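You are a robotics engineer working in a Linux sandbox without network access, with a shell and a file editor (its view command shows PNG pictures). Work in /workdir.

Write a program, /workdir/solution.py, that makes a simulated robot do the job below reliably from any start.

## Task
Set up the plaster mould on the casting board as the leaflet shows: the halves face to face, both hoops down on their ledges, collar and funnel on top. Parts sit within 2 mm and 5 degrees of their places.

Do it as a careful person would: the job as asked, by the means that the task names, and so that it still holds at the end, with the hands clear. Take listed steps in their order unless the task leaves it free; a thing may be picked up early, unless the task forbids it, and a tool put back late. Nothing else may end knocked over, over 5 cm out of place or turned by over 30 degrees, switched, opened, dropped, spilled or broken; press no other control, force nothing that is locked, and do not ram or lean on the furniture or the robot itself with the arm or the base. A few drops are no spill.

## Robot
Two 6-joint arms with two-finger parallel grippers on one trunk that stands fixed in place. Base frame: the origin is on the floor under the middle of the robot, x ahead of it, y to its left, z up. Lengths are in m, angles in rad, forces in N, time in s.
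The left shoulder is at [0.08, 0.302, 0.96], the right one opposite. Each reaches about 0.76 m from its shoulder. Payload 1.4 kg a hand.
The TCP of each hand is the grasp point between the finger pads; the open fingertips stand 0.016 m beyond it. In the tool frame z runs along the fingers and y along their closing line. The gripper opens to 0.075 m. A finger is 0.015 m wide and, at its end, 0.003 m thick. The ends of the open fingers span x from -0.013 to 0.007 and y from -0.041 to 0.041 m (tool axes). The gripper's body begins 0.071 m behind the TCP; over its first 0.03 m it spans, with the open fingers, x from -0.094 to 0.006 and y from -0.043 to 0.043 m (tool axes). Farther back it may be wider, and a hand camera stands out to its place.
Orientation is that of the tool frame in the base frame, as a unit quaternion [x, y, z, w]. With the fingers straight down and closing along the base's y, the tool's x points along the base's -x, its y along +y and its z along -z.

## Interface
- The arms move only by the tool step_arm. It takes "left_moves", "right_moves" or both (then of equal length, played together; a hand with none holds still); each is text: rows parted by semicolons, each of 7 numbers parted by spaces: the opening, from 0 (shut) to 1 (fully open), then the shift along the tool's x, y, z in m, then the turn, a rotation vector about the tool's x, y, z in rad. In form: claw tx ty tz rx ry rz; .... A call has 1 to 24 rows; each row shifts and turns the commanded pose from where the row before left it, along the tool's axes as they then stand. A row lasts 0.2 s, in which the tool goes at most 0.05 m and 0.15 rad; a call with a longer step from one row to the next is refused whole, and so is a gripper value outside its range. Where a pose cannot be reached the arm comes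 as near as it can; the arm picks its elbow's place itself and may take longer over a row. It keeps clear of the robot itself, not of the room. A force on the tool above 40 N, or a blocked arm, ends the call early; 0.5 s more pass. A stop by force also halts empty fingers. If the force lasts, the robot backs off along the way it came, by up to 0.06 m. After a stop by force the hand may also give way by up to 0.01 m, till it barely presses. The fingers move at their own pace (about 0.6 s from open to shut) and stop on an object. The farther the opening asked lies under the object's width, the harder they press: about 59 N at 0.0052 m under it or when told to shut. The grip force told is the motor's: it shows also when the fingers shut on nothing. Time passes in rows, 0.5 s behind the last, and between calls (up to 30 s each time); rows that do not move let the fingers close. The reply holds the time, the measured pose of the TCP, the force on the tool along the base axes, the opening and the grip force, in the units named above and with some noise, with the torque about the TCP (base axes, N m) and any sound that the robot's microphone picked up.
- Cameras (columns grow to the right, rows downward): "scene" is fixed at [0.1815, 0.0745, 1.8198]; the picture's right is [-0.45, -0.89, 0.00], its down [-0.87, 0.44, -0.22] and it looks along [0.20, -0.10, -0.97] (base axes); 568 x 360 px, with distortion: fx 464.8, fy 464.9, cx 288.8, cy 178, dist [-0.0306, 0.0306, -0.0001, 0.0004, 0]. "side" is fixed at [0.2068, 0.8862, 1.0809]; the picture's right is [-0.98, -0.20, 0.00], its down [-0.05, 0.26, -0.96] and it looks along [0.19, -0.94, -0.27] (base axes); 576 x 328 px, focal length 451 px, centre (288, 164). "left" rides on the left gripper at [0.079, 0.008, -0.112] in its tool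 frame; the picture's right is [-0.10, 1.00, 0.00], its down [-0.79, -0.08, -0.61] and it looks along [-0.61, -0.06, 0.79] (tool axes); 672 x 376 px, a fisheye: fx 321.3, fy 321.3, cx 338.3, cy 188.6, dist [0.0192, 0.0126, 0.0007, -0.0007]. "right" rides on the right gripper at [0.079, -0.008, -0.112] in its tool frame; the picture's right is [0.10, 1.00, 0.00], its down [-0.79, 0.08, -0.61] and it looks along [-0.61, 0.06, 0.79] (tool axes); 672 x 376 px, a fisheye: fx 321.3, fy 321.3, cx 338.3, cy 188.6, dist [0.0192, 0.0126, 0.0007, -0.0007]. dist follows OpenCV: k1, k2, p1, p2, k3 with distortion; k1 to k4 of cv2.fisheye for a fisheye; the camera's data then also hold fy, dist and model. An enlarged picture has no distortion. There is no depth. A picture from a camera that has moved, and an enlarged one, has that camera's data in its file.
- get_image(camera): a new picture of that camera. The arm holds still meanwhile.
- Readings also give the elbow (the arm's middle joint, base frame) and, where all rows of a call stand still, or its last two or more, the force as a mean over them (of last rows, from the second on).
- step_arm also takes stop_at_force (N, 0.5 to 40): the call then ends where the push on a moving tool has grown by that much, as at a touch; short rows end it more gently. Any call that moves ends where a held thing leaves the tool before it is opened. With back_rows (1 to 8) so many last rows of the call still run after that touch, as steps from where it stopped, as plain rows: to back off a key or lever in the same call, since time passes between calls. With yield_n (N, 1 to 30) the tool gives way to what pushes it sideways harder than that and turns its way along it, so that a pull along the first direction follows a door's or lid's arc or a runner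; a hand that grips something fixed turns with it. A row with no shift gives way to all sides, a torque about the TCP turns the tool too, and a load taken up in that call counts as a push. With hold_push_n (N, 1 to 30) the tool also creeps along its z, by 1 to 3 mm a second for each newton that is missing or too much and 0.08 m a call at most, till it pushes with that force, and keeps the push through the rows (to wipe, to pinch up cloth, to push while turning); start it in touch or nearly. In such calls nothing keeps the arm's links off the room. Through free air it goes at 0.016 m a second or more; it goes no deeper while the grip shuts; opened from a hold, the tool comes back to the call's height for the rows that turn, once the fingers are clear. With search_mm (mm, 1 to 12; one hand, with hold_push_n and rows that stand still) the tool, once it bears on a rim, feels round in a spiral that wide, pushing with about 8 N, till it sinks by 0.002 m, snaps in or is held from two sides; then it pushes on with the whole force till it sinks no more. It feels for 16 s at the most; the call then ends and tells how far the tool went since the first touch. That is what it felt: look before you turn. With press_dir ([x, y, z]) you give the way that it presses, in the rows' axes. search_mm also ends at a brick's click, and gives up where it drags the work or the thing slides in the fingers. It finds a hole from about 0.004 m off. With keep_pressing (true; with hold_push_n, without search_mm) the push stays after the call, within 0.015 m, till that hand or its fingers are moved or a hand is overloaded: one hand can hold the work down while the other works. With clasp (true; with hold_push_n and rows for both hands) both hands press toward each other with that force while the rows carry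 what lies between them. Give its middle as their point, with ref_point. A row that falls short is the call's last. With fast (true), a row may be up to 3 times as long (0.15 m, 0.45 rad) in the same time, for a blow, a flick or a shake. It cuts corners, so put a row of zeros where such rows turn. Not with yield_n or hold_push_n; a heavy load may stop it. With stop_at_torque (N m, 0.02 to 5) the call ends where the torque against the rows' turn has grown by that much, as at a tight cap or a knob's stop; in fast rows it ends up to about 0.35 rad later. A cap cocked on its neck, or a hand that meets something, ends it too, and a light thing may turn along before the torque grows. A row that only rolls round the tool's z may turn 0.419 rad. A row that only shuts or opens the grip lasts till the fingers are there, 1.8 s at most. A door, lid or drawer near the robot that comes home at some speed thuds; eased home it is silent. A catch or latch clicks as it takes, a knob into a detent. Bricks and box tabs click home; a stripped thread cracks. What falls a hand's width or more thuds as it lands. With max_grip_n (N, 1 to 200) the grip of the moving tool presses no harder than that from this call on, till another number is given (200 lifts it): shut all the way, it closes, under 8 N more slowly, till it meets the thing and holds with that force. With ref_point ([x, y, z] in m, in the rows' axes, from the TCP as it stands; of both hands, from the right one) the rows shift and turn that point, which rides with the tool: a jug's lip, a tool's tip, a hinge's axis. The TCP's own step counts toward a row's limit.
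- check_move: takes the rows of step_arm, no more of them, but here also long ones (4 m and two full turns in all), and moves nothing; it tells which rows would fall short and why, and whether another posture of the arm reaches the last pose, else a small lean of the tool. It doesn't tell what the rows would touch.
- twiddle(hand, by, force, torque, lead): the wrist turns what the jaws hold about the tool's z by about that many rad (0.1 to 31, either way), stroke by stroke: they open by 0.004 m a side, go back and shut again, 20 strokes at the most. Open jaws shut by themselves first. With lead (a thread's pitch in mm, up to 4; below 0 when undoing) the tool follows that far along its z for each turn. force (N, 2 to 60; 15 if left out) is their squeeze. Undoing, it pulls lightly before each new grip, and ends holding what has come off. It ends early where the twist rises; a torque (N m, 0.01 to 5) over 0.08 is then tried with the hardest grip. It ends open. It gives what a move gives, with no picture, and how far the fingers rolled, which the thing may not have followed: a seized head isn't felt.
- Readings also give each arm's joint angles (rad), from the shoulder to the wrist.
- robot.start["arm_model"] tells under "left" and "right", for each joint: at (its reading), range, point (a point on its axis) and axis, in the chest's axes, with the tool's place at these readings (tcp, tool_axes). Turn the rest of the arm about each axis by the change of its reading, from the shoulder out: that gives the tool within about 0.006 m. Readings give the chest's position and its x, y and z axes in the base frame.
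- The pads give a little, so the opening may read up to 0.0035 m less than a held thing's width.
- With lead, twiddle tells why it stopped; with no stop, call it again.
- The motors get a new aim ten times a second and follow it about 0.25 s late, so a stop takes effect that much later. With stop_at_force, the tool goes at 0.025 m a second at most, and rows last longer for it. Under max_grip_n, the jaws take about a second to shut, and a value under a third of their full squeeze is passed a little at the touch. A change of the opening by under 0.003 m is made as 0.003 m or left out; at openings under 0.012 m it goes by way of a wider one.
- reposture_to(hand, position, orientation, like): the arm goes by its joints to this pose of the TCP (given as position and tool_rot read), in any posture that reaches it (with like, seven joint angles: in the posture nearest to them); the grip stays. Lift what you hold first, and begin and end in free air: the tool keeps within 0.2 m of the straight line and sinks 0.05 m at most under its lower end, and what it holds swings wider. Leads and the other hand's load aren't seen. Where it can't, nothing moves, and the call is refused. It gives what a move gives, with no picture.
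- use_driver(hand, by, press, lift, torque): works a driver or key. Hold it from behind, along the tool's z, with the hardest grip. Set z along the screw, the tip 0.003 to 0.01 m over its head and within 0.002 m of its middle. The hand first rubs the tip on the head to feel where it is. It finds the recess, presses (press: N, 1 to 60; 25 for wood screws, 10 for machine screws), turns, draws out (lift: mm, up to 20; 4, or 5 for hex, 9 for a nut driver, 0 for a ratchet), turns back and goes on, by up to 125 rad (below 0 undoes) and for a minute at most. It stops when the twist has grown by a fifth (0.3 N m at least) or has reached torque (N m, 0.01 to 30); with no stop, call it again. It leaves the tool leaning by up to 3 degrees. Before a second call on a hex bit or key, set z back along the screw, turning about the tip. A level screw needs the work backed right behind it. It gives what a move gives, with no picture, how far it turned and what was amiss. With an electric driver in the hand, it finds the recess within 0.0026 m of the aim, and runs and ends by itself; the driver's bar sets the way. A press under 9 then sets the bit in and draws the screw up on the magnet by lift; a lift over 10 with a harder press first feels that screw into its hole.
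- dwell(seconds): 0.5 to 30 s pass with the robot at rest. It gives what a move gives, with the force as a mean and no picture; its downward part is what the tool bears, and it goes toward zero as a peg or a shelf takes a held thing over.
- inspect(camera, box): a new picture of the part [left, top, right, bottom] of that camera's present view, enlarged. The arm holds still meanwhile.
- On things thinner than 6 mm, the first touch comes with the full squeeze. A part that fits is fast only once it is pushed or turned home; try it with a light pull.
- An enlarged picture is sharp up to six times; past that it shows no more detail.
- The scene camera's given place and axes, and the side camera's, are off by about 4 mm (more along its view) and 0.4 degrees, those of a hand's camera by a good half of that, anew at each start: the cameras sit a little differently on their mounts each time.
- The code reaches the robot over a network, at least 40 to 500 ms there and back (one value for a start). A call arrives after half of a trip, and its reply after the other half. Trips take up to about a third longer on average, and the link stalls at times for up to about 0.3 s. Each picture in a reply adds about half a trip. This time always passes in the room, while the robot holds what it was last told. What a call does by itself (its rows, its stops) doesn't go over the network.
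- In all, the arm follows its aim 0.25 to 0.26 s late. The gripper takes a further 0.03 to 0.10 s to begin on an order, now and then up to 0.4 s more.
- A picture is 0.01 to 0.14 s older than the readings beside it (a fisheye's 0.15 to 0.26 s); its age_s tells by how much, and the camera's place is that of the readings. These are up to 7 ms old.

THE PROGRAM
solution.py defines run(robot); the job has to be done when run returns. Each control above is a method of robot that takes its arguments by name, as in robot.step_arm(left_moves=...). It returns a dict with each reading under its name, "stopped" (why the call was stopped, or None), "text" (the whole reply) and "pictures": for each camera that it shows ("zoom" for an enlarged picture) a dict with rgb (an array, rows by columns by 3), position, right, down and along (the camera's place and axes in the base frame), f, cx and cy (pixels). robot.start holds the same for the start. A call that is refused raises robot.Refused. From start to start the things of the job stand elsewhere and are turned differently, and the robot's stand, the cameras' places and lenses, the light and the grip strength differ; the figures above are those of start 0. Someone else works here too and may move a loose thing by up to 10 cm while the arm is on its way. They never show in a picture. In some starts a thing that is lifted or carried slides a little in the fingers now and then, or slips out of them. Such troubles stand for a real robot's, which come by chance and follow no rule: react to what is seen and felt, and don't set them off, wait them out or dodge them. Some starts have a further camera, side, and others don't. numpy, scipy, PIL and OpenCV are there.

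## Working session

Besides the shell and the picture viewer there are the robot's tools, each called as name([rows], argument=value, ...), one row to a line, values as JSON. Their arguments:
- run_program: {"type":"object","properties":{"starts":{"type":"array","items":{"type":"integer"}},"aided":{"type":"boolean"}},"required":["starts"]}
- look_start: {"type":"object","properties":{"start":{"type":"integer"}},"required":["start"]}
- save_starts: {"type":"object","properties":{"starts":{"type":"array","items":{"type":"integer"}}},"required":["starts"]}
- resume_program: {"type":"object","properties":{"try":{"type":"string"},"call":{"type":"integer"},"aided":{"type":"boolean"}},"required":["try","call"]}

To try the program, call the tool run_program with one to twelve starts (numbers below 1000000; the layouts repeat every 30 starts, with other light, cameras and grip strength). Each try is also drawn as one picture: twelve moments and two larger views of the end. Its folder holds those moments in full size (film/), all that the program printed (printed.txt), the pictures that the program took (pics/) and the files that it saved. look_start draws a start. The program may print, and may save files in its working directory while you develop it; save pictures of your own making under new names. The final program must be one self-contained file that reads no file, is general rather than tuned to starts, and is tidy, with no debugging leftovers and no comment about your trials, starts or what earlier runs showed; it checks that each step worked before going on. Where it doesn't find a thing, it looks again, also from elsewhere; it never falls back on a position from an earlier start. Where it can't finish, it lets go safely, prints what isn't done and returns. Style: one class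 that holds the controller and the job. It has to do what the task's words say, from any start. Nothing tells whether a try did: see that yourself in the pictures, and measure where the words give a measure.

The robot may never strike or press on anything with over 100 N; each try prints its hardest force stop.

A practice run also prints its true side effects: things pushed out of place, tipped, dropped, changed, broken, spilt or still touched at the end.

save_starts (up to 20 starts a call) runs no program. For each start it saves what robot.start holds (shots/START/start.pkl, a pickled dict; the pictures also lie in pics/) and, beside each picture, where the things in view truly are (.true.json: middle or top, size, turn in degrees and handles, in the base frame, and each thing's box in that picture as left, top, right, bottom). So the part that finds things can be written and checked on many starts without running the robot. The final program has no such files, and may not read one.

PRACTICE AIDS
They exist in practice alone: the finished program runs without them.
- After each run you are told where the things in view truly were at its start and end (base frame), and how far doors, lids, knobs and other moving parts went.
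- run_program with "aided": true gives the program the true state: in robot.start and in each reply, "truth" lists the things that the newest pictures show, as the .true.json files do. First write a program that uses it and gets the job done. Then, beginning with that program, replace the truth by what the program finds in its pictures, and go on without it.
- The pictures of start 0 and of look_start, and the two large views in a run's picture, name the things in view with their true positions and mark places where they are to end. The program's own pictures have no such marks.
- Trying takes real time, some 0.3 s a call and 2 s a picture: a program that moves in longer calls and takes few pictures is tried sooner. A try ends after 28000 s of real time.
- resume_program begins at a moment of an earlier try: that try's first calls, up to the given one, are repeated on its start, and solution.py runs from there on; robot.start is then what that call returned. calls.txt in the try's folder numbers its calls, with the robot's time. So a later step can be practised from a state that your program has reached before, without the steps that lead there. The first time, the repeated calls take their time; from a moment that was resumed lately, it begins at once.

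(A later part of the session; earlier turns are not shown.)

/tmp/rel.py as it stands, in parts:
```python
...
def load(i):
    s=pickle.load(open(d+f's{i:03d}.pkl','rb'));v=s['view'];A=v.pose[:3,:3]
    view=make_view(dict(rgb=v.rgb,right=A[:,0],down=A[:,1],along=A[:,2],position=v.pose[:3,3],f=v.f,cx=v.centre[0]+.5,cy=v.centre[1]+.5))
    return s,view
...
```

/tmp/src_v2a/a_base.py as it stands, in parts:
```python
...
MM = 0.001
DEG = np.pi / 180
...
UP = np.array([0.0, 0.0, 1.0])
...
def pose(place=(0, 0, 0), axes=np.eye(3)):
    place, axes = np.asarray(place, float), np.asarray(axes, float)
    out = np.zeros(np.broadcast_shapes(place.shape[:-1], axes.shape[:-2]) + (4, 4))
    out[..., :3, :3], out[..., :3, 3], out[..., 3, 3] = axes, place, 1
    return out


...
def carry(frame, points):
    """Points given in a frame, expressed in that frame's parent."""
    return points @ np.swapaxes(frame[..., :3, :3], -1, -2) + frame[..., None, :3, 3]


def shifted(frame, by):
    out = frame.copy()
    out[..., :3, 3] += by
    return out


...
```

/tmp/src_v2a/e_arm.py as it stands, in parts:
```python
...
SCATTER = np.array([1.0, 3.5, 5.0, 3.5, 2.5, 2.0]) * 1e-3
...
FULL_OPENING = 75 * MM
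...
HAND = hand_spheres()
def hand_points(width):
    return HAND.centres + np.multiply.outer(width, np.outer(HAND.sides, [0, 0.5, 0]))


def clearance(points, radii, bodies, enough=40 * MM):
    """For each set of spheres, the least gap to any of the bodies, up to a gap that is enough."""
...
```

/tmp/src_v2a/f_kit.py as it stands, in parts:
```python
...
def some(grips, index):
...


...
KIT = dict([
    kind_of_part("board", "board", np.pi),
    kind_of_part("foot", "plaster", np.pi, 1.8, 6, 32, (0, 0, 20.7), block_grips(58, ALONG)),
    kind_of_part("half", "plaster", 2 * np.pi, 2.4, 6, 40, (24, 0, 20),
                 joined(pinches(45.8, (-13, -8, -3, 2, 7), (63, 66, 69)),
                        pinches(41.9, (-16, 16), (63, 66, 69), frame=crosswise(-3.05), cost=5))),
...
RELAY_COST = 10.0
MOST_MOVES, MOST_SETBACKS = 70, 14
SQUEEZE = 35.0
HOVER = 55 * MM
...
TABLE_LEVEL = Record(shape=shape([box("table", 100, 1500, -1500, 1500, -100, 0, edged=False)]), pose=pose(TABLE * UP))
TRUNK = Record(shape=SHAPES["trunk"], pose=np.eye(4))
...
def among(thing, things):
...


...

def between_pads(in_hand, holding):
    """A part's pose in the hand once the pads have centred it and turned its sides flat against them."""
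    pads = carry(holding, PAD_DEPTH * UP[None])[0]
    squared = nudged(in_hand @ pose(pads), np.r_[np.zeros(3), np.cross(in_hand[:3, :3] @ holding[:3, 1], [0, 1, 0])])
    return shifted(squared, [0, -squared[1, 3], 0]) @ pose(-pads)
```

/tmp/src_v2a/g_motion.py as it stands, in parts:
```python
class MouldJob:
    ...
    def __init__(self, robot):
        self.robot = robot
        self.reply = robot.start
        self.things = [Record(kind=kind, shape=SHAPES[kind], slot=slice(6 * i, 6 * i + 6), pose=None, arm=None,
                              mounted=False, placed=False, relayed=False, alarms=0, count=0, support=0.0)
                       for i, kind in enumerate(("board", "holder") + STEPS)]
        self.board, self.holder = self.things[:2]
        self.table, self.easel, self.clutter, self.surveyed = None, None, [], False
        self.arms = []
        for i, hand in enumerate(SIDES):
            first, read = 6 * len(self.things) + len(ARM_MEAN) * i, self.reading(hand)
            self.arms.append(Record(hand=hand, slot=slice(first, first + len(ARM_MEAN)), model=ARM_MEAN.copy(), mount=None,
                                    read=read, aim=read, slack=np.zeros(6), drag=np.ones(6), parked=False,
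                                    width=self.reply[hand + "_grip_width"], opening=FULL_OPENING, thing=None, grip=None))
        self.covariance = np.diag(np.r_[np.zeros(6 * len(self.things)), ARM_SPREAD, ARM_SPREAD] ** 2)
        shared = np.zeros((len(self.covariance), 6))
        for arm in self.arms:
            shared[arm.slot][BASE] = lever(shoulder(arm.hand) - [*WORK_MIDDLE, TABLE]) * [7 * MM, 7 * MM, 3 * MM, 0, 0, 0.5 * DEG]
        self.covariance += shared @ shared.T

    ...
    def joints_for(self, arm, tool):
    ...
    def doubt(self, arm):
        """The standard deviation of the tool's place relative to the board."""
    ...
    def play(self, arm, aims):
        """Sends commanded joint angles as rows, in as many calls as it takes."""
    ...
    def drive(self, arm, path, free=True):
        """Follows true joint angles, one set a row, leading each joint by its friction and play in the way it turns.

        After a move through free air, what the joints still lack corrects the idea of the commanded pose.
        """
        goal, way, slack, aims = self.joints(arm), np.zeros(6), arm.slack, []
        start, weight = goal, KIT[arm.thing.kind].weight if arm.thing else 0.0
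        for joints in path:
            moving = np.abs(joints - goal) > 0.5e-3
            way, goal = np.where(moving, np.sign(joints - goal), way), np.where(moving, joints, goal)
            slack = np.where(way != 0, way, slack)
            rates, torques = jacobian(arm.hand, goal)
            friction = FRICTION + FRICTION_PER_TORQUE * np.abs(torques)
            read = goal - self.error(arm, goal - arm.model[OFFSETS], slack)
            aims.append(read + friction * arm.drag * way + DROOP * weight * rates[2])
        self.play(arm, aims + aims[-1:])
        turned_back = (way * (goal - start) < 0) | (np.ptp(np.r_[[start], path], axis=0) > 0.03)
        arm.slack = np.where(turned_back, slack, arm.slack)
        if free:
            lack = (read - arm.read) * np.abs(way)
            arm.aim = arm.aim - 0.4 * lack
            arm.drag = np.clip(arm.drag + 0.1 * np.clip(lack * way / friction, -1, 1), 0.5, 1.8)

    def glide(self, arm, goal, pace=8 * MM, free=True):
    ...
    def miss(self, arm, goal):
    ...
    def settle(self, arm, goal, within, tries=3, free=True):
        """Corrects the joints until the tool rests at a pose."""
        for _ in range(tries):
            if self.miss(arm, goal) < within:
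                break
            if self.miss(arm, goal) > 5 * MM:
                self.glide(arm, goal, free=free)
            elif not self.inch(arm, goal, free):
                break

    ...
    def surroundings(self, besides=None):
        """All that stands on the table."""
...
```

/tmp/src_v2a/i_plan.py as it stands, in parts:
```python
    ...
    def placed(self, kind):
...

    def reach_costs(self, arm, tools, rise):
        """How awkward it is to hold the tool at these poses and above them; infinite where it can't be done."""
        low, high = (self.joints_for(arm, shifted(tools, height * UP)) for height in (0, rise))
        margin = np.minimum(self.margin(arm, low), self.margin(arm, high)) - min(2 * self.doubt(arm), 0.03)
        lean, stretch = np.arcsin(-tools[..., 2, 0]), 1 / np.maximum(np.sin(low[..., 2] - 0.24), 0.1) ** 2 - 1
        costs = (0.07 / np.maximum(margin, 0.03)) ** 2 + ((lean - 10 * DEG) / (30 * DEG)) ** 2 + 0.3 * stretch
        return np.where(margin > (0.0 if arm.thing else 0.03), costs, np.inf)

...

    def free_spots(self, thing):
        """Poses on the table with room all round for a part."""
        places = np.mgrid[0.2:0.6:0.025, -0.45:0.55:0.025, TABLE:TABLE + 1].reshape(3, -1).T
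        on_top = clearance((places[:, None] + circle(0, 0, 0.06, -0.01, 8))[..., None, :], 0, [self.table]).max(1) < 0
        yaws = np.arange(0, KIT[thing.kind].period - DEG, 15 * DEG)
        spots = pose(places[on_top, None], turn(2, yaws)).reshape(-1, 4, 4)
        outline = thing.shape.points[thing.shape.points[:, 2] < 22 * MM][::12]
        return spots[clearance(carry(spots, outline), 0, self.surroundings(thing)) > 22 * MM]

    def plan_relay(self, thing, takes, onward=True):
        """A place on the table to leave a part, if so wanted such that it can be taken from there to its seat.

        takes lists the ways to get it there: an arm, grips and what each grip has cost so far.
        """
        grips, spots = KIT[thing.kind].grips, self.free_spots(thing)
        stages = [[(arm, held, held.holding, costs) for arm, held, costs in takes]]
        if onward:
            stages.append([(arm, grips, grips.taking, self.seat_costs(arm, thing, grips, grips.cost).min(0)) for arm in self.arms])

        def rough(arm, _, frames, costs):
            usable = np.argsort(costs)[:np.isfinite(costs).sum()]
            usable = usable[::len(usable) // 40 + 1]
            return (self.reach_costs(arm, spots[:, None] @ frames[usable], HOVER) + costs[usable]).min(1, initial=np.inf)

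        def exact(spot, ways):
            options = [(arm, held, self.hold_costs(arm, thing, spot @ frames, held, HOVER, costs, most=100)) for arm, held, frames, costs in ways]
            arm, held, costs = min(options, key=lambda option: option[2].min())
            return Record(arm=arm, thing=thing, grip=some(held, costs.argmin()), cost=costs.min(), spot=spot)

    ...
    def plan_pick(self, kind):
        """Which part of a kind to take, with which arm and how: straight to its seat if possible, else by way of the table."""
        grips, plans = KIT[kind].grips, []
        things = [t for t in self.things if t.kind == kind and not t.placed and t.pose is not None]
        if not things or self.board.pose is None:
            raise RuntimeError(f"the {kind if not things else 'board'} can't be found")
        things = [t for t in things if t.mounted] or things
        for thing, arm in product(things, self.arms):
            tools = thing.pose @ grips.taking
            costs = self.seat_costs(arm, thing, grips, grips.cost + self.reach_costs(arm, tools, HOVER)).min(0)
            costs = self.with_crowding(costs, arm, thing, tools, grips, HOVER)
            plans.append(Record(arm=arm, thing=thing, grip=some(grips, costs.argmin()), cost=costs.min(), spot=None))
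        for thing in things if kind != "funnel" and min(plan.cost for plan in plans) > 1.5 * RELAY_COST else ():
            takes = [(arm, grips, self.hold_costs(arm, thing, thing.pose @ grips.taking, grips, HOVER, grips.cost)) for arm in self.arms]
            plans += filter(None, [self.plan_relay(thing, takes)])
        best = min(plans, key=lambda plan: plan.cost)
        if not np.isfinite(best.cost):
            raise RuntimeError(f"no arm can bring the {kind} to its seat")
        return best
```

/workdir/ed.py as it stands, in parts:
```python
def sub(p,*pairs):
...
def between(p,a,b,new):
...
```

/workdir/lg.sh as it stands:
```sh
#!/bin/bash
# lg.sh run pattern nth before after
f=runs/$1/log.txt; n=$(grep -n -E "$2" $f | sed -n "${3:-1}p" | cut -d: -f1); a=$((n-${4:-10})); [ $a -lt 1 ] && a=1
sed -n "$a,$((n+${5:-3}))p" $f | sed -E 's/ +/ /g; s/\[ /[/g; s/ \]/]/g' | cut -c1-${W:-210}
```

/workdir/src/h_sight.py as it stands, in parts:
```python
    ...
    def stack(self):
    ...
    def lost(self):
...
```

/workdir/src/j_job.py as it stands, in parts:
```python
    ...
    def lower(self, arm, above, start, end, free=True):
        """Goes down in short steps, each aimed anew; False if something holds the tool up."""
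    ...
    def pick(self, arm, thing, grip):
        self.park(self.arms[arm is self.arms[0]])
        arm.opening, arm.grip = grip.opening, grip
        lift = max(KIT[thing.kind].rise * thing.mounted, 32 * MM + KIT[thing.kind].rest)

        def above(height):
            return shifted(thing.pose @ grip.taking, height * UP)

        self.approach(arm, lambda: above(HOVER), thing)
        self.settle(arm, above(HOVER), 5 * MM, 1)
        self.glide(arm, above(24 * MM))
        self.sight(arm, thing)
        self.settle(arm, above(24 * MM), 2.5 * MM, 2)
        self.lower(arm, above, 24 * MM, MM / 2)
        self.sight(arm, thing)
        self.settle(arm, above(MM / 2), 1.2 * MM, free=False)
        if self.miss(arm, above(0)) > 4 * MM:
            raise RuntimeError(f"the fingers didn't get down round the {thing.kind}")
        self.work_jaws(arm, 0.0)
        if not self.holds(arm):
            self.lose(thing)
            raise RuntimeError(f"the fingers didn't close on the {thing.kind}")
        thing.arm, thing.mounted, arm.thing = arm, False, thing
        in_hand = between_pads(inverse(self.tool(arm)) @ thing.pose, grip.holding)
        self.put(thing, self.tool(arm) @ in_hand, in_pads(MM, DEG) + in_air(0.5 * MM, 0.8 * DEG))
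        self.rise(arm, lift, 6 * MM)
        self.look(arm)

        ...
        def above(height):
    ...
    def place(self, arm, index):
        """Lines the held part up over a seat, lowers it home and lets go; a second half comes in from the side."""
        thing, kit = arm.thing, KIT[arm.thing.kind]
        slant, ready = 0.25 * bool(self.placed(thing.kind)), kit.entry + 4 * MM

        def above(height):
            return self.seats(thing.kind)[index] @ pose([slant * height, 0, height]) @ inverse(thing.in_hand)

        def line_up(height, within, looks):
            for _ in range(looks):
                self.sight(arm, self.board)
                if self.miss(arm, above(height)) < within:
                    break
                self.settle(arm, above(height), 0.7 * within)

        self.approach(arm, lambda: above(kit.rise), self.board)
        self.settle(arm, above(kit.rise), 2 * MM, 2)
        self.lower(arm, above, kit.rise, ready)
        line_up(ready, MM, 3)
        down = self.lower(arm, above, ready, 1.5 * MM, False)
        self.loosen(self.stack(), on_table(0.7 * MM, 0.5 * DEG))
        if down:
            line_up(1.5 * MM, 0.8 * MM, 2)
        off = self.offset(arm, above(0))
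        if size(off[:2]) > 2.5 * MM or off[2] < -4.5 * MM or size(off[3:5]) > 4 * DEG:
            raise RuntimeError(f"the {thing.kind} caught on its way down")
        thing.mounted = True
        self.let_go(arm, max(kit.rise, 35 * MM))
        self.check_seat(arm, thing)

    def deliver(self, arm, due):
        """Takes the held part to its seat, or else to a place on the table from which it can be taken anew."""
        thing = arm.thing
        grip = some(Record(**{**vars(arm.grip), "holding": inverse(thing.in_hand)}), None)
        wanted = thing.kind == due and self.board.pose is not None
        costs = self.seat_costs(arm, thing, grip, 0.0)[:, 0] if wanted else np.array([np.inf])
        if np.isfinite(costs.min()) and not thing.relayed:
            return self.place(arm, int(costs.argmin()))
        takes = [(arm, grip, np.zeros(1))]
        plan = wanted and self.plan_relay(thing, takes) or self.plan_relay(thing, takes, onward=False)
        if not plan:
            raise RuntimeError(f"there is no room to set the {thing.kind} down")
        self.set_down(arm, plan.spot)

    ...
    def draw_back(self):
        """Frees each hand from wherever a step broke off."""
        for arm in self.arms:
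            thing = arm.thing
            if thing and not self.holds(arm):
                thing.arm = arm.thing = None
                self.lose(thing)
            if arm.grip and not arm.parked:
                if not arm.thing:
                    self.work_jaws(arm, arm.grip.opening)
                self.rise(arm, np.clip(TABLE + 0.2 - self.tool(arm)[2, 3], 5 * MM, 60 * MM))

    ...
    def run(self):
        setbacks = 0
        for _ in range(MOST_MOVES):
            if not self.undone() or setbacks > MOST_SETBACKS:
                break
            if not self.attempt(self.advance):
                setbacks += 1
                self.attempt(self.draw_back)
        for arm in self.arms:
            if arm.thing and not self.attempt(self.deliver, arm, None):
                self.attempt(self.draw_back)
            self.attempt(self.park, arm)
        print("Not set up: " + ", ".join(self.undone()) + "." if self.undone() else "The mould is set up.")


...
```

```bash
cd /workdir && export OMP_NUM_THREADS=1; W=200 ./lg.sh 016_start44 "look#73" 1 1 18; python3 replay.py 016_start44 73 74 77 82 83; python3 mont.py tmp.png 3 0.7 runs/016_start44/o074.jpg /tmp/f74.png /tmp/f77.png runs/016_start44/o083.jpg /tmp/f83.png /tmp/f82.png
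```

```text
[332.6] settle 0.6 -> 0.6 in 0 [-0.46 -0.06 -0.68 -0.06 0.35 0.09]
[337.7] look#73 1.0s tool [0.16 0.05 0.11 0.01 -0.02 -0.01] doubt 1.0 board:60/0.79 collar*:161/0.98 funnel:82/0.89 slid [-0.07 0.03 0.13 0.18 -0.23 -0.06]
[337.7] picked width 45.6 force 31.3 in-hand off [-0.74 0.03 -1.06 0.18 -0.28 -0.06]
[337.7] PLACE collar 1
[344.7] look#74 1.8s tool [-0.2 0.25 -0.02 -0.02 -0. 0.02] doubt 0.6 board:114/0.97 foot:16/0.84 half:128/0.98 blue:119/0.95 red:132/0.84 collar*:86/0.79 slid [-0.15 -0.02 0.24 0.02 -0.02 -0.01]
[346.3] settle 2.2 -> 0.7 in 1 [0.5 -0.26 1.02 0.33 -0.2 -0.1]
[350.4] lower 30->10 (1.6 1.3 -0.3) (-0.8 -0.1 -1.6) (0.4 -0.0 1.8) [-0.09 -0.14 -0.] j3 0.96
[350.4] look#75 1.4s tool [0.15 0.19 1.03 0.05 -0.11 0.] doubt 0.5 board:118/0.95 foot:33/0.92 half:104/0.97 blue:128/0.95 red:124/0.91 collar*:86/0.75 slid [-0.08 -0.01 0.16 0.02 0.04 -0.]
[353.1] lower 10->2 (-1.4 0.4 -1.5) (-1.8 -0.9 -3.4) [-0.31 0.55 0.16] j3 0.98
[353.1] look#76 1.0s tool [-0.21 -0.08 -0.59 -0.07 0.07 0.02] doubt 0.4 board:273/0.97 foot:35/0.89 half:109/0.96 blue:130/0.95 red:124/0.91 collar*:84/0.77 slid [0.03 -0.01 0.15 0.01 0.09 0.]
[356.6] settle 1.5 -> 1.2 in 3 [-0.76 -0.35 -1.99 -0.07 0.28 0.06]
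[356.6] look#77 1.0s tool [0.02 0.22 0.3 0.02 -0.05 0.02] doubt 0.4 board:272/0.99 foot:32/0.91 half:106/0.96 blue:131/0.96 red:124/0.94 collar*:86/0.75 slid [0.05 -0.01 0.15 0.01 0.13 0.]
[360.1] settle 1.4 -> 1.7 in 3 [-1.13 -0.9 -2.07 0.22 -0. -0.02]
[363.4] released at [1.42 0.25 3.57 -0.19 0.11 0.02]
[363.4] look#78 1.4s tool [0.02 -0.19 -0.14 -0.03 0.01 -0.01] doubt 0.6 board:114/0.96 half:101/0.96 blue:118/0.95 red:120/0.92 collar:179/0.98
[363.4] identify collar 178/0.98 from first guess [0.18 0.39 -0.25 -0.11 -0.05 0.11]
[363.4] SEATED collar
[363.4] PLAN funnel right cost 1.3 lean 24 width 52 grip [-0.84 3.14 49.31] spot None 0.4s
[371.0] look#79 1.1s tool [0.25 0.43 0.43 0.08 -0.06 0.03] doubt 1.3 funnel:136/0.72
[371.0] settle 3.6 -> 3.6 in 0 [-2.51 -2.51 -1.51 -0.3 0.26 0.03]
73 tool [ 0.22  0.07  0.06  0.02 -0.06 -0.  ] board:63/0.80 collar*:177/0.98 funnel:106/0.90 slid [-0.07  0.02  0.14  0.17 -0.22 -0.07]
74 tool [-0.2   0.25 -0.02 -0.02 -0.    0.02] board:114/0.97 foot:16/0.84 half:133/0.95 blue:120/0.93 red:132/0.84 collar*:164/0.95 slid [ 1.24 -0.03  2.51  0.02  3.04  0.  ]
77 tool [ 0.02  0.22  0.31  0.02 -0.05  0.02] board:271/0.99 foot:32/0.91 half:110/0.91 blue:131/0.96 red:123/0.94 collar*:149/0.91 slid [ 1.55  0.03  1.78 -0.1   2.96 -0.04]
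82 tool [ 0. -0. -0.  0. -0. -0.] funnel*:110/0.85 slid [-0.71  0.2   0.17 -0.16  0.79  0.07]
83 tool [ 0.17 -0.64  0.4  -0.05 -0.03 -0.09] board:61/0.86 foot:23/0.73 half:51/0.94 half:18/0.86 blue:100/0.93 red:201/0.86 collar:191/0.98 funnel*:97/0.74 slid [-0.13  0.06  0.54 -0.08  0.26  0.03]
```

View /workdir/tmp.png

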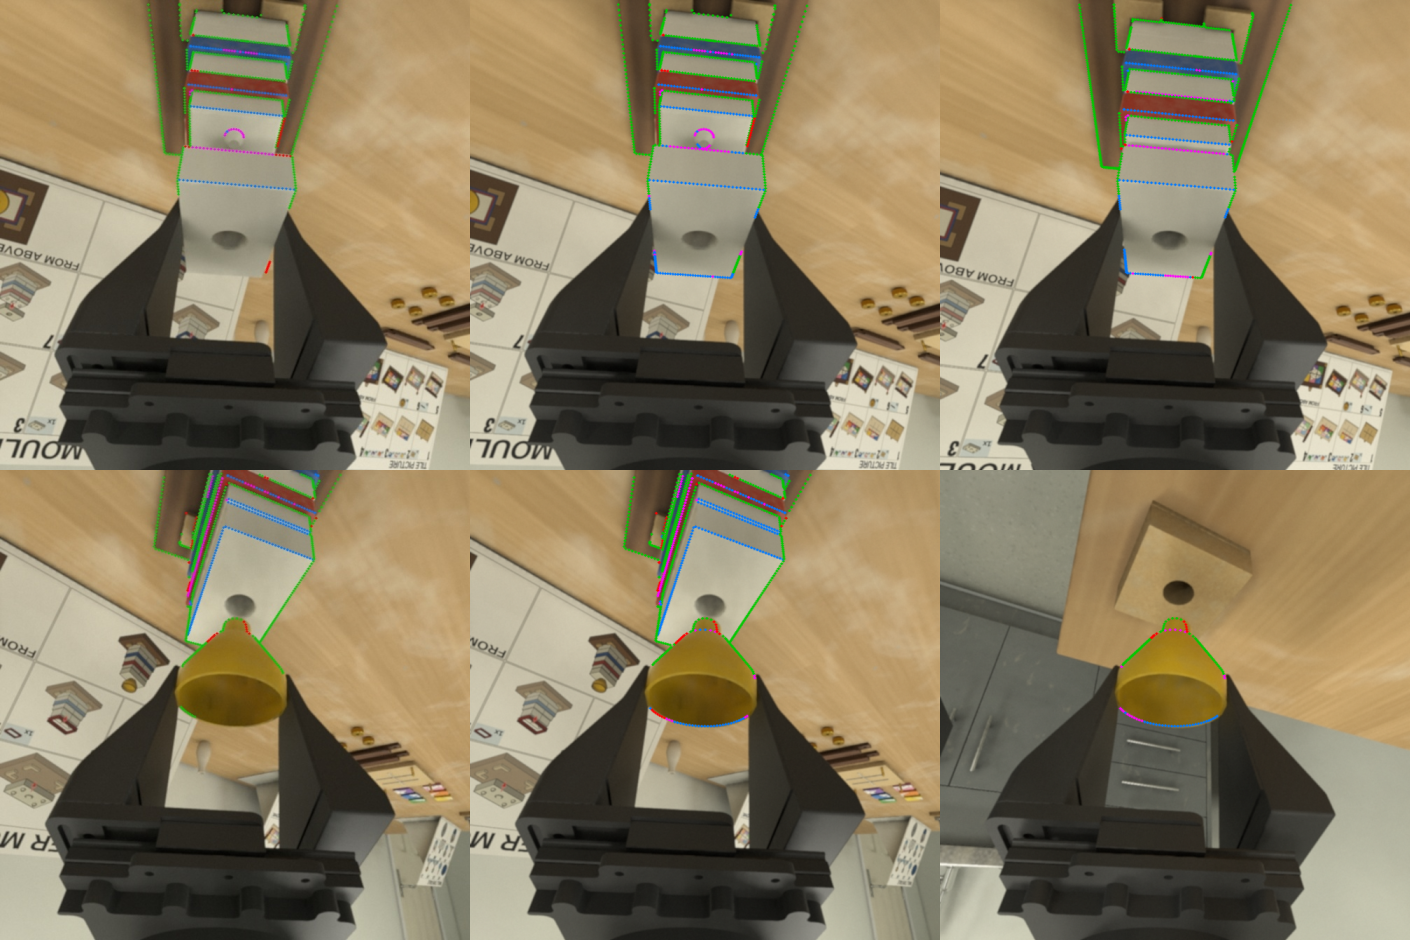

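```bash
cd /workdir && cat t_plan.py && python3 - <<'EOF'
import pickle
L=pickle.load(open('/workdir/layouts.pkl','rb'))
for n in (2,6):
    print(n,[(x['name'][-12:],[round(v,3) for v in x['centre'][:2]],round(x['yaw'])) for x in L[n]])
EOF
ls shots/2 shots/2/pics
```

```text
import sys,pickle,time,numpy as np
from solution import *
L=pickle.load(open('layouts.pkl','rb'))
KIND={'casting board':'board','plaster mould foot':'foot','plaster mould half':'half','blue mould hoop':'blue','red mould hoop':'red','plaster mould collar':'collar','yellow funnel':'funnel','funnel holder':'holder'}
def undist(p):
    K=np.array([[p['f'],0,p['cx']-.5],[0,p['fy'],p['cy']-.5],[0,0,1]])
    q=dict(p);q.update(rgb=cv2.undistort(p['rgb'],K,np.array(p['dist'])));return q
def make(s):
    st=pickle.load(open(f'shots/{s}/start.pkl','rb'));job=MouldJob(Record(start=st))
    v=make_view(undist(st['pictures']['scene']));lab=paint_labels(v);job.table=find_table(v,lab);job.easel=find_easel(v,lab)
    for t in L[s]:
        if 'leaflet' in t['name']: job.easel=Record(shape=SHAPES['easel'],pose=pose([*t['centre'][:2],TABLE],turn(2,t['yaw']*DEG))@pose([0,-.0965,0]))
        if t['name'] in KIND:
            th=next(x for x in job.things if x.kind==KIND[t['name']] and x.pose is None);th.pose=pose([*t['centre'][:2],t['foot_top_z'][0]],turn(2,t['yaw']*DEG))
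    for a in job.arms: a.read=a.aim=PARKED.copy()
    job.covariance*=0.02
    return job
def play(job,log=None):
    out=[]
    for kind in STEPS:
        for k in range(3):
            try: p=job.plan_pick(kind)
            except RuntimeError as e:
                th=next(x for x in job.things if x.kind==kind and not x.placed);g=KIT[kind].grips
                tk=[round(job.hold_costs(a,th,th.pose@g.taking,g,HOVER,g.cost).min(),1) for a in job.arms];gv=[round(job.seat_costs(a,th,g,g.cost).min(),1) for a in job.arms]
                out.append(f'**{kind} FAIL take{list(map(float,tk))} give{list(map(float,gv))}**');p=Record(thing=th,spot=None);i=0;break
            odd='' if p.grip.cost<4 else 'w' if p.grip.width<.01 else 'x' if p.grip.width<.043 else 's%d'%(size(gap(p.grip.taking,p.grip.holding)[3:])/DEG+.5) if p.grip.cost>=8 else ''
            out.append(f"{kind[:3]}{'>' if p.spot is not None else ' '}{p.arm.hand[0].upper()}{p.cost:.0f}/{np.arcsin(-p.grip.holding[2,0])/DEG:.0f}{odd}")
            if p.spot is None: i=job.seat_costs(p.arm,p.thing,some(p.grip,None),0.)[:,0].argmin();break
            p.thing.pose=p.spot
        p.thing.pose=job.seats(kind)[i];p.thing.placed=p.thing.mounted=True
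    return ' '.join(out)
if __name__=='__main__':
  for s in map(int,sys.argv[1:]):
    job=make(s);t0=time.time()
    print(s,play(job),f'{time.time()-t0:.0f}s',flush=True)
2 [('asting board', [0.487, 0.174], -89), ('r mould foot', [0.356, 0.103], -129), ('r mould half', [0.546, 0.025], -33), ('r mould half', [0.516, -0.09], -62), ('e mould hoop', [0.531, 0.403], 11), ('d mould hoop', [0.605, 0.184], -92), ('mould collar', [0.389, -0.118], -74), ('ellow funnel', [0.363, -0.016], -96), ('unnel holder', [0.363, -0.016], -96)]
6 [('asting board', [0.486, 0.052], -89), ('r mould foot', [0.641, 0.11], -93), ('r mould half', [0.35, 0.044], -101), ('r mould half', [0.588, -0.076], 99), ('e mould hoop', [0.378, 0.2], -89), ('d mould hoop', [0.564, 0.345], 5), ('mould collar', [0.489, -0.156], 104), ('ellow funnel', [0.355, -0.06], -71), ('unnel holder', [0.355, -0.06], -71)]
shots/2:
pics
start.pkl

shots/2/pics:
000_left.json
000_left.png
000_left.true.json
000_right.json
000_right.png
000_right.true.json
000_scene.json
000_scene.png
000_scene.true.json
000_side.json
000_side.png
000_side.true.json
```

```bash
cd /workdir && python3 - <<'EOF'
from ed import *
sub('f_kit.py',
("mounted=False, placed=False, relayed=False, alarms=0, count=0, support=0.0)","mounted=False, placed=False, relayed=False, failures=[], alarms=0, count=0, support=0.0)"),
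("opening=FULL_OPENING, thing=None, grip=None))","opening=FULL_OPENING, target=None, thing=None, grip=None))"),
("MOST_MOVES, MOST_SETBACKS = 70, 14","MOST_MOVES, MOST_SETBACKS = 80, 24"),
('''def between_pads(''','''def way_in(height, beside):
    """Where a part is on its way down to its seat, in the seat's frame; beside another half it comes in from the side."""
    return np.array([height * (0.25 + height / 0.16) * beside, 0, height])


def between_pads('''))
sub('g_motion.py',
('''        self.play(arm, aims + aims[-1:])
''','''        self.play(arm, aims + aims[-1:] * (1 + (len(aims) > 5)))
'''),
('''            lack = (read - arm.read) * np.abs(way)
            arm.aim = arm.aim - 0.4 * lack
            arm.drag = np.clip(arm.drag + 0.1 * np.clip(lack * way / friction, -1, 1), 0.5, 1.8)
''','''            lack, trust = read - arm.read, 0.1 / (1 + (2 * SCATTER / friction) ** 2)
            arm.aim = arm.aim - 0.4 * np.where(way != 0, lack, (lack + np.sign(lack) * friction) * (np.abs(lack) > SCATTER))
            arm.drag = np.clip(arm.drag + trust * np.clip(lack * way / friction, -1, 1), 0.5, 1.8)
'''),
("if self.miss(arm, goal) > 5 * MM:","if self.miss(arm, goal) > 3.5 * MM:"))
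between('i_plan.py',"    def reach_costs(","    def free_spots(",'''    def reach_costs(self, arm, tools, lift=HOVER * UP):
        """How awkward it is to hold the tool at these poses and to lift it from them; infinite where it can't be done."""
        low, high = self.joints_for(arm, tools), self.joints_for(arm, shifted(tools, lift))
        margin = np.minimum(self.margin(arm, low), self.margin(arm, high)) - min(2 * self.doubt(arm), 0.03)
        lean, stretch = np.arcsin(-tools[..., 2, 0]), 1 / np.maximum(np.sin(low[..., 2] - 0.24), 0.1) ** 2 - 1
        costs = (0.07 / np.maximum(margin, 0.03)) ** 2 + ((lean - 10 * DEG) / (30 * DEG)) ** 2 + 0.4 * stretch
        return np.where(margin > (0.0 if arm.thing else 0.03), costs, np.inf)

    def with_crowding(self, costs, arm, thing, tools, grips, lift=HOVER * UP, beside=(), most=400):
        """Adds to the lowest costs (a column a grip) that of the crowding round the hand on its way down to these poses."""
        chosen = np.unravel_index(np.argsort(costs, axis=None)[:min(np.isfinite(costs).sum(), most)], costs.shape)
        out, grips, bodies = np.full(costs.shape, np.inf), some(grips, chosen[-1]), self.surroundings(thing) + [TRUNK]
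        if len(chosen[0]):
            lifts = np.broadcast_to(lift, costs.shape + (3,))[chosen]
            sweep = pose(lifts[:, None] * np.linspace(0, 1, 4)[:, None]) @ tools[chosen][:, None]
            opened, shut = (carry(sweep, hand_points(width)[:, None]) for width in (grips.opening, grips.width))
            near = [body for body in bodies if among(body, self.stack() + [self.holder])] + list(beside) + [TABLE_LEVEL]
            tight = np.minimum(*(clearance(points, HAND.radii, near, 5 * MM).min(1) for points in (opened, shut)))
            loose = clearance(opened, HAND.radii, [body for body in bodies if not among(body, near)], 25 * MM).min(1)
            crowding = (8 * MM / np.maximum(loose, 2 * MM)) ** 2 + (1.5 * MM / np.maximum(tight, MM)) ** 2
            slack = 1.5 * MM * bool(arm.thing)
            out[chosen] = np.where((tight > 1.5 * MM - slack) & (loose > 3 * MM - slack), costs[chosen] + crowding, np.inf)
        return out

    def hold_costs(self, arm, thing, tools, grips, extra, lift=HOVER * UP, **options):
        return self.with_crowding(extra + self.reach_costs(arm, tools, lift), arm, thing, tools, grips, lift, **options)

    def grip_costs(self, arm, thing):
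        """What each grip on a part costs; more if one like it has failed."""
        grips = KIT[thing.kind].grips
        unlike = [(((grips.holding - grip.holding)[:, :3] / [0.5, 0.5, 0.5, 0.02]) ** 2).sum((1, 2))
                  for used, grip in thing.failures if used is arm]
        return grips.cost + 2 * np.exp(-np.array(unlike)).sum(0)

    def seat_costs(self, arm, thing, grips, extra):
        """For each seat of a part and each grip, the cost of setting it there.

        A first half must leave room for the second, which is best held so that the first doesn't hide it.
        """
        kit, seats, first = KIT[thing.kind], self.seats(thing.kind), not self.placed(thing.kind)

        def costs_at(arm, seats, grips, extra, second, **options):
            lifts, hidden = seats[:, None, :3, :3] @ way_in(kit.rise, second), second * (grips.holding[:, 0, 0] < -0.3)
            return self.hold_costs(arm, thing, seats[:, None] @ grips.holding, grips, extra + 2 * hidden, lifts, **options)

        costs = costs_at(arm, seats, grips, extra, not first)
        for i, seat in enumerate(seats if thing.kind == "half" and first else ()):
            beside = [Record(shape=thing.shape, pose=seat)]
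            costs[i] += min([30] + [costs_at(a, seats[[1 - i]], kit.grips, kit.grips.cost, True, beside=beside, most=100).min()
                                    for a in self.arms])
        return costs

''')
sub('i_plan.py',
("self.reach_costs(arm, spots[:, None] @ frames[usable], HOVER)","self.reach_costs(arm, spots[:, None] @ frames[usable])"),
("self.hold_costs(arm, thing, spot @ frames, held, HOVER, costs, most=100)","self.hold_costs(arm, thing, spot @ frames, held, costs, most=100)"),
("self.seat_costs(arm, thing, grips, grips.cost).min(0)) for arm in self.arms])","self.seat_costs(arm, thing, grips, self.grip_costs(arm, thing)).min(0))\n                           for arm in self.arms])"),
("grips.cost + self.reach_costs(arm, tools, HOVER)).min(0)","self.grip_costs(arm, thing) + self.reach_costs(arm, tools)).min(0)"),
("self.with_crowding(costs, arm, thing, tools, grips, HOVER)","self.with_crowding(costs, arm, thing, tools, grips)"),
("self.hold_costs(arm, thing, thing.pose @ grips.taking, grips, HOVER, grips.cost))","self.hold_costs(arm, thing, thing.pose @ grips.taking, grips, self.grip_costs(arm, thing)))"))
sub('j_job.py',
("arm.opening, arm.grip = grip.opening, grip","arm.opening, arm.target, arm.grip = grip.opening, thing, grip"),
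('''        slant, ready = 0.25 * bool(self.placed(thing.kind)), kit.entry + 4 * MM
''','''        beside, ready = bool(self.placed(thing.kind)), kit.entry + 4 * MM
'''),
("pose([slant * height, 0, height])","pose(way_in(height, beside))"),
('''                if self.miss(arm, above(height)) < within:
                    break
''','''                if not within < self.miss(arm, above(height)) < 5 * MM + height / 2:
                    break
'''),
('''        down = self.lower(arm, above, ready, 1.5 * MM, False)
''','''        if self.miss(arm, above(ready)) > 4 * MM:
            raise RuntimeError(f"the {thing.kind} couldn't be lined up")
        down = self.lower(arm, above, ready, 1.5 * MM, False)
'''),
('''        if np.isfinite(costs.min()) and not thing.relayed:
''','''        if np.isfinite(costs.min()) and not thing.relayed and sum(failed is arm.grip for _, failed in thing.failures) < 3:
'''),
('''            if arm.grip and not arm.parked:
                if not arm.thing:''','''            if arm.grip and not arm.parked:
                arm.target.failures.append((arm, arm.grip))
                if not arm.thing:'''),
("                setbacks += 1\n","                setbacks += 1 + 2 * bool(self.lost())\n"))
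sub('/workdir/t_plan.py',("g,HOVER,g.cost)","g,g.cost)"))
EOF
python3 build.py final; export OMP_NUM_THREADS=1; (python3 t_plan.py $(seq 0 14) > /tmp/r1.txt 2>&1 & python3 t_plan.py $(seq 15 29) > /tmp/r2.txt 2>&1; wait); cat /tmp/r1.txt /tmp/r2.txt; python3 build.py
```

```text
1651 lines
0 foo L1/6 hal L2/-0 hal L3/36 blu L1/6 red L1/12 col L1/12 fun L1/12 2s
1 foo>L15/-12 foo L1/12 hal L2/12 hal>R18/54 hal L1/18 blu L1/12 red L1/18 col>R14/24 col L1/18 fun L1/24 4s
2 foo L1/12 hal L2/24 hal>R14/-0 hal L1/-0 blu L1/12 **red FAIL take[inf, inf] give[0.5, 3.6]** col L1/18 fun L1/18 3s
3 foo R2/24 hal R2/18 hal>R13/30 hal R1/12 blu L3/36 red L4/42 col R1/18 fun R1/18 2s
4 foo R2/30 hal R4/30 hal R3/36 blu L3/36 red L3/36 col R3/36 fun L2/36 1s
5 foo R2/30 hal R5/36 hal>R22/42x hal R2/30 blu>L14/6 blu R3/36 red>L17/42 red R3/36 col R3/36 fun R3/42 2s
6 **foot FAIL take[inf, inf] give[0.7, 1.4]** hal L2/18 hal L7/60 blu L1/18 red L1/18 col R3/36 fun L1/24 2s
7 foo L1/12 hal R2/18 hal>R21/36x hal R1/24 blu L1/18 red L2/18 col R2/24 fun R1/24 2s
8 foo L1/12 hal L4/36 hal>R13/18 hal L1/18 blu L1/18 red>L17/24w red L1/18 col L3/30 fun L1/24 3s
9 foo L1/12 hal R1/12 hal>L15/42 hal R1/18 blu L1/12 red L1/18 col R1/12 fun R1/18 2s
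10 foo L1/6 hal R2/18 hal>R13/12 hal R2/30 blu R4/42 red>L13/6 red R2/24 col R2/24 fun L1/24 3s
11 foo R1/6 hal R2/18 hal>R13/24 hal R1/12 blu L1/12 red L2/12 col R1/12 fun R1/18 3s
12 foo L1/12 hal R8/30x hal>R14/30 hal L1/12 blu L1/12 red L1/18 col L2/24 fun L1/18 2s
13 foo L2/-0 hal L10/30x hal>R24/36x hal L4/-18 blu L4/-18 red>L20/24w red L4/42 col L5/48 fun L1/24 2s
14 foo L1/12 hal R2/24 hal R1/24 blu L1/12 red L1/18 col R2/18 fun R1/24 2s
15 foo L3/-12 hal R1/12 hal R1/18 blu R3/30 red L5/48 col R1/12 fun R1/18 2s
16 foo L1/12 hal R2/18 hal>R14/18 hal R2/24 blu L1/18 red L2/24 col R2/24 fun R1/24 2s
17 foo L1/12 hal R1/12 hal L4/42 blu L1/6 red L1/12 col L1/12 fun L1/18 2s
18 foo L3/36 hal L6/36 hal L5/48 blu>L18/-12 blu L4/42 red L4/42 col L5/42 fun L2/36 1s
19 foo L1/6 hal R2/18 hal R4/42 blu L1/12 red L2/24 col R1/12 fun L1/18 2s
20 foo L1/12 hal L2/-0 hal L2/30 blu L1/12 red L1/12 col R4/42 fun L1/18 2s
21 foo L1/12 hal L2/18 hal L6/48 blu L1/18 red L1/18 col R6/48 fun L1/24 2s
22 foo>L21/12 foo L6/48 hal L7/42 hal>L24/60 hal L6/54 blu L4/42 red L5/48 col>R16/12 col L5/48 fun L4/48 2s
23 foo L1/12 hal R1/12 hal>R12/12 hal R1/12 blu L1/18 red L1/18 col R1/12 fun R1/18 3s
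24 foo R2/18 hal R2/12 hal R1/18 blu R1/18 red L3/30 col R1/18 fun R1/18 2s
25 foo L1/-0 hal R1/12 hal>R12/18 hal R1/12 blu L1/6 red>R16/12w red R1/12 col R1/6 fun R0/12 5s
26 foo L1/18 hal L2/18 hal>R19/24x hal L2/24 blu L2/18 red>L17/18w red L2/24 col R4/42 fun L1/24 2s
27 foo L1/12 hal R2/18 hal>R12/18 hal R1/12 blu L1/12 red L1/18 col R1/12 fun R1/18 3s
28 foo R2/24 hal R3/30 hal>R14/24 hal R2/24 blu L4/42 red L5/48 col R3/30 fun R1/24 2s
29 foo L1/12 hal R1/12 hal>R13/-0 hal R1/18 blu L1/6 red L2/-6 col R1/12 fun R1/18 3s
1813 linesTraceback (most recent call last):
  File "<stdin>", line 2, in <module>
  File "/workdir/ed.py", line 5, in sub
    assert a in s,(p,a)
           ^^^^^^
AssertionError: ('/workdir/src/f_kit.py', 'mounted=False, placed=False, relayed=False, alarms=0, count=0, support=0.0)')
```

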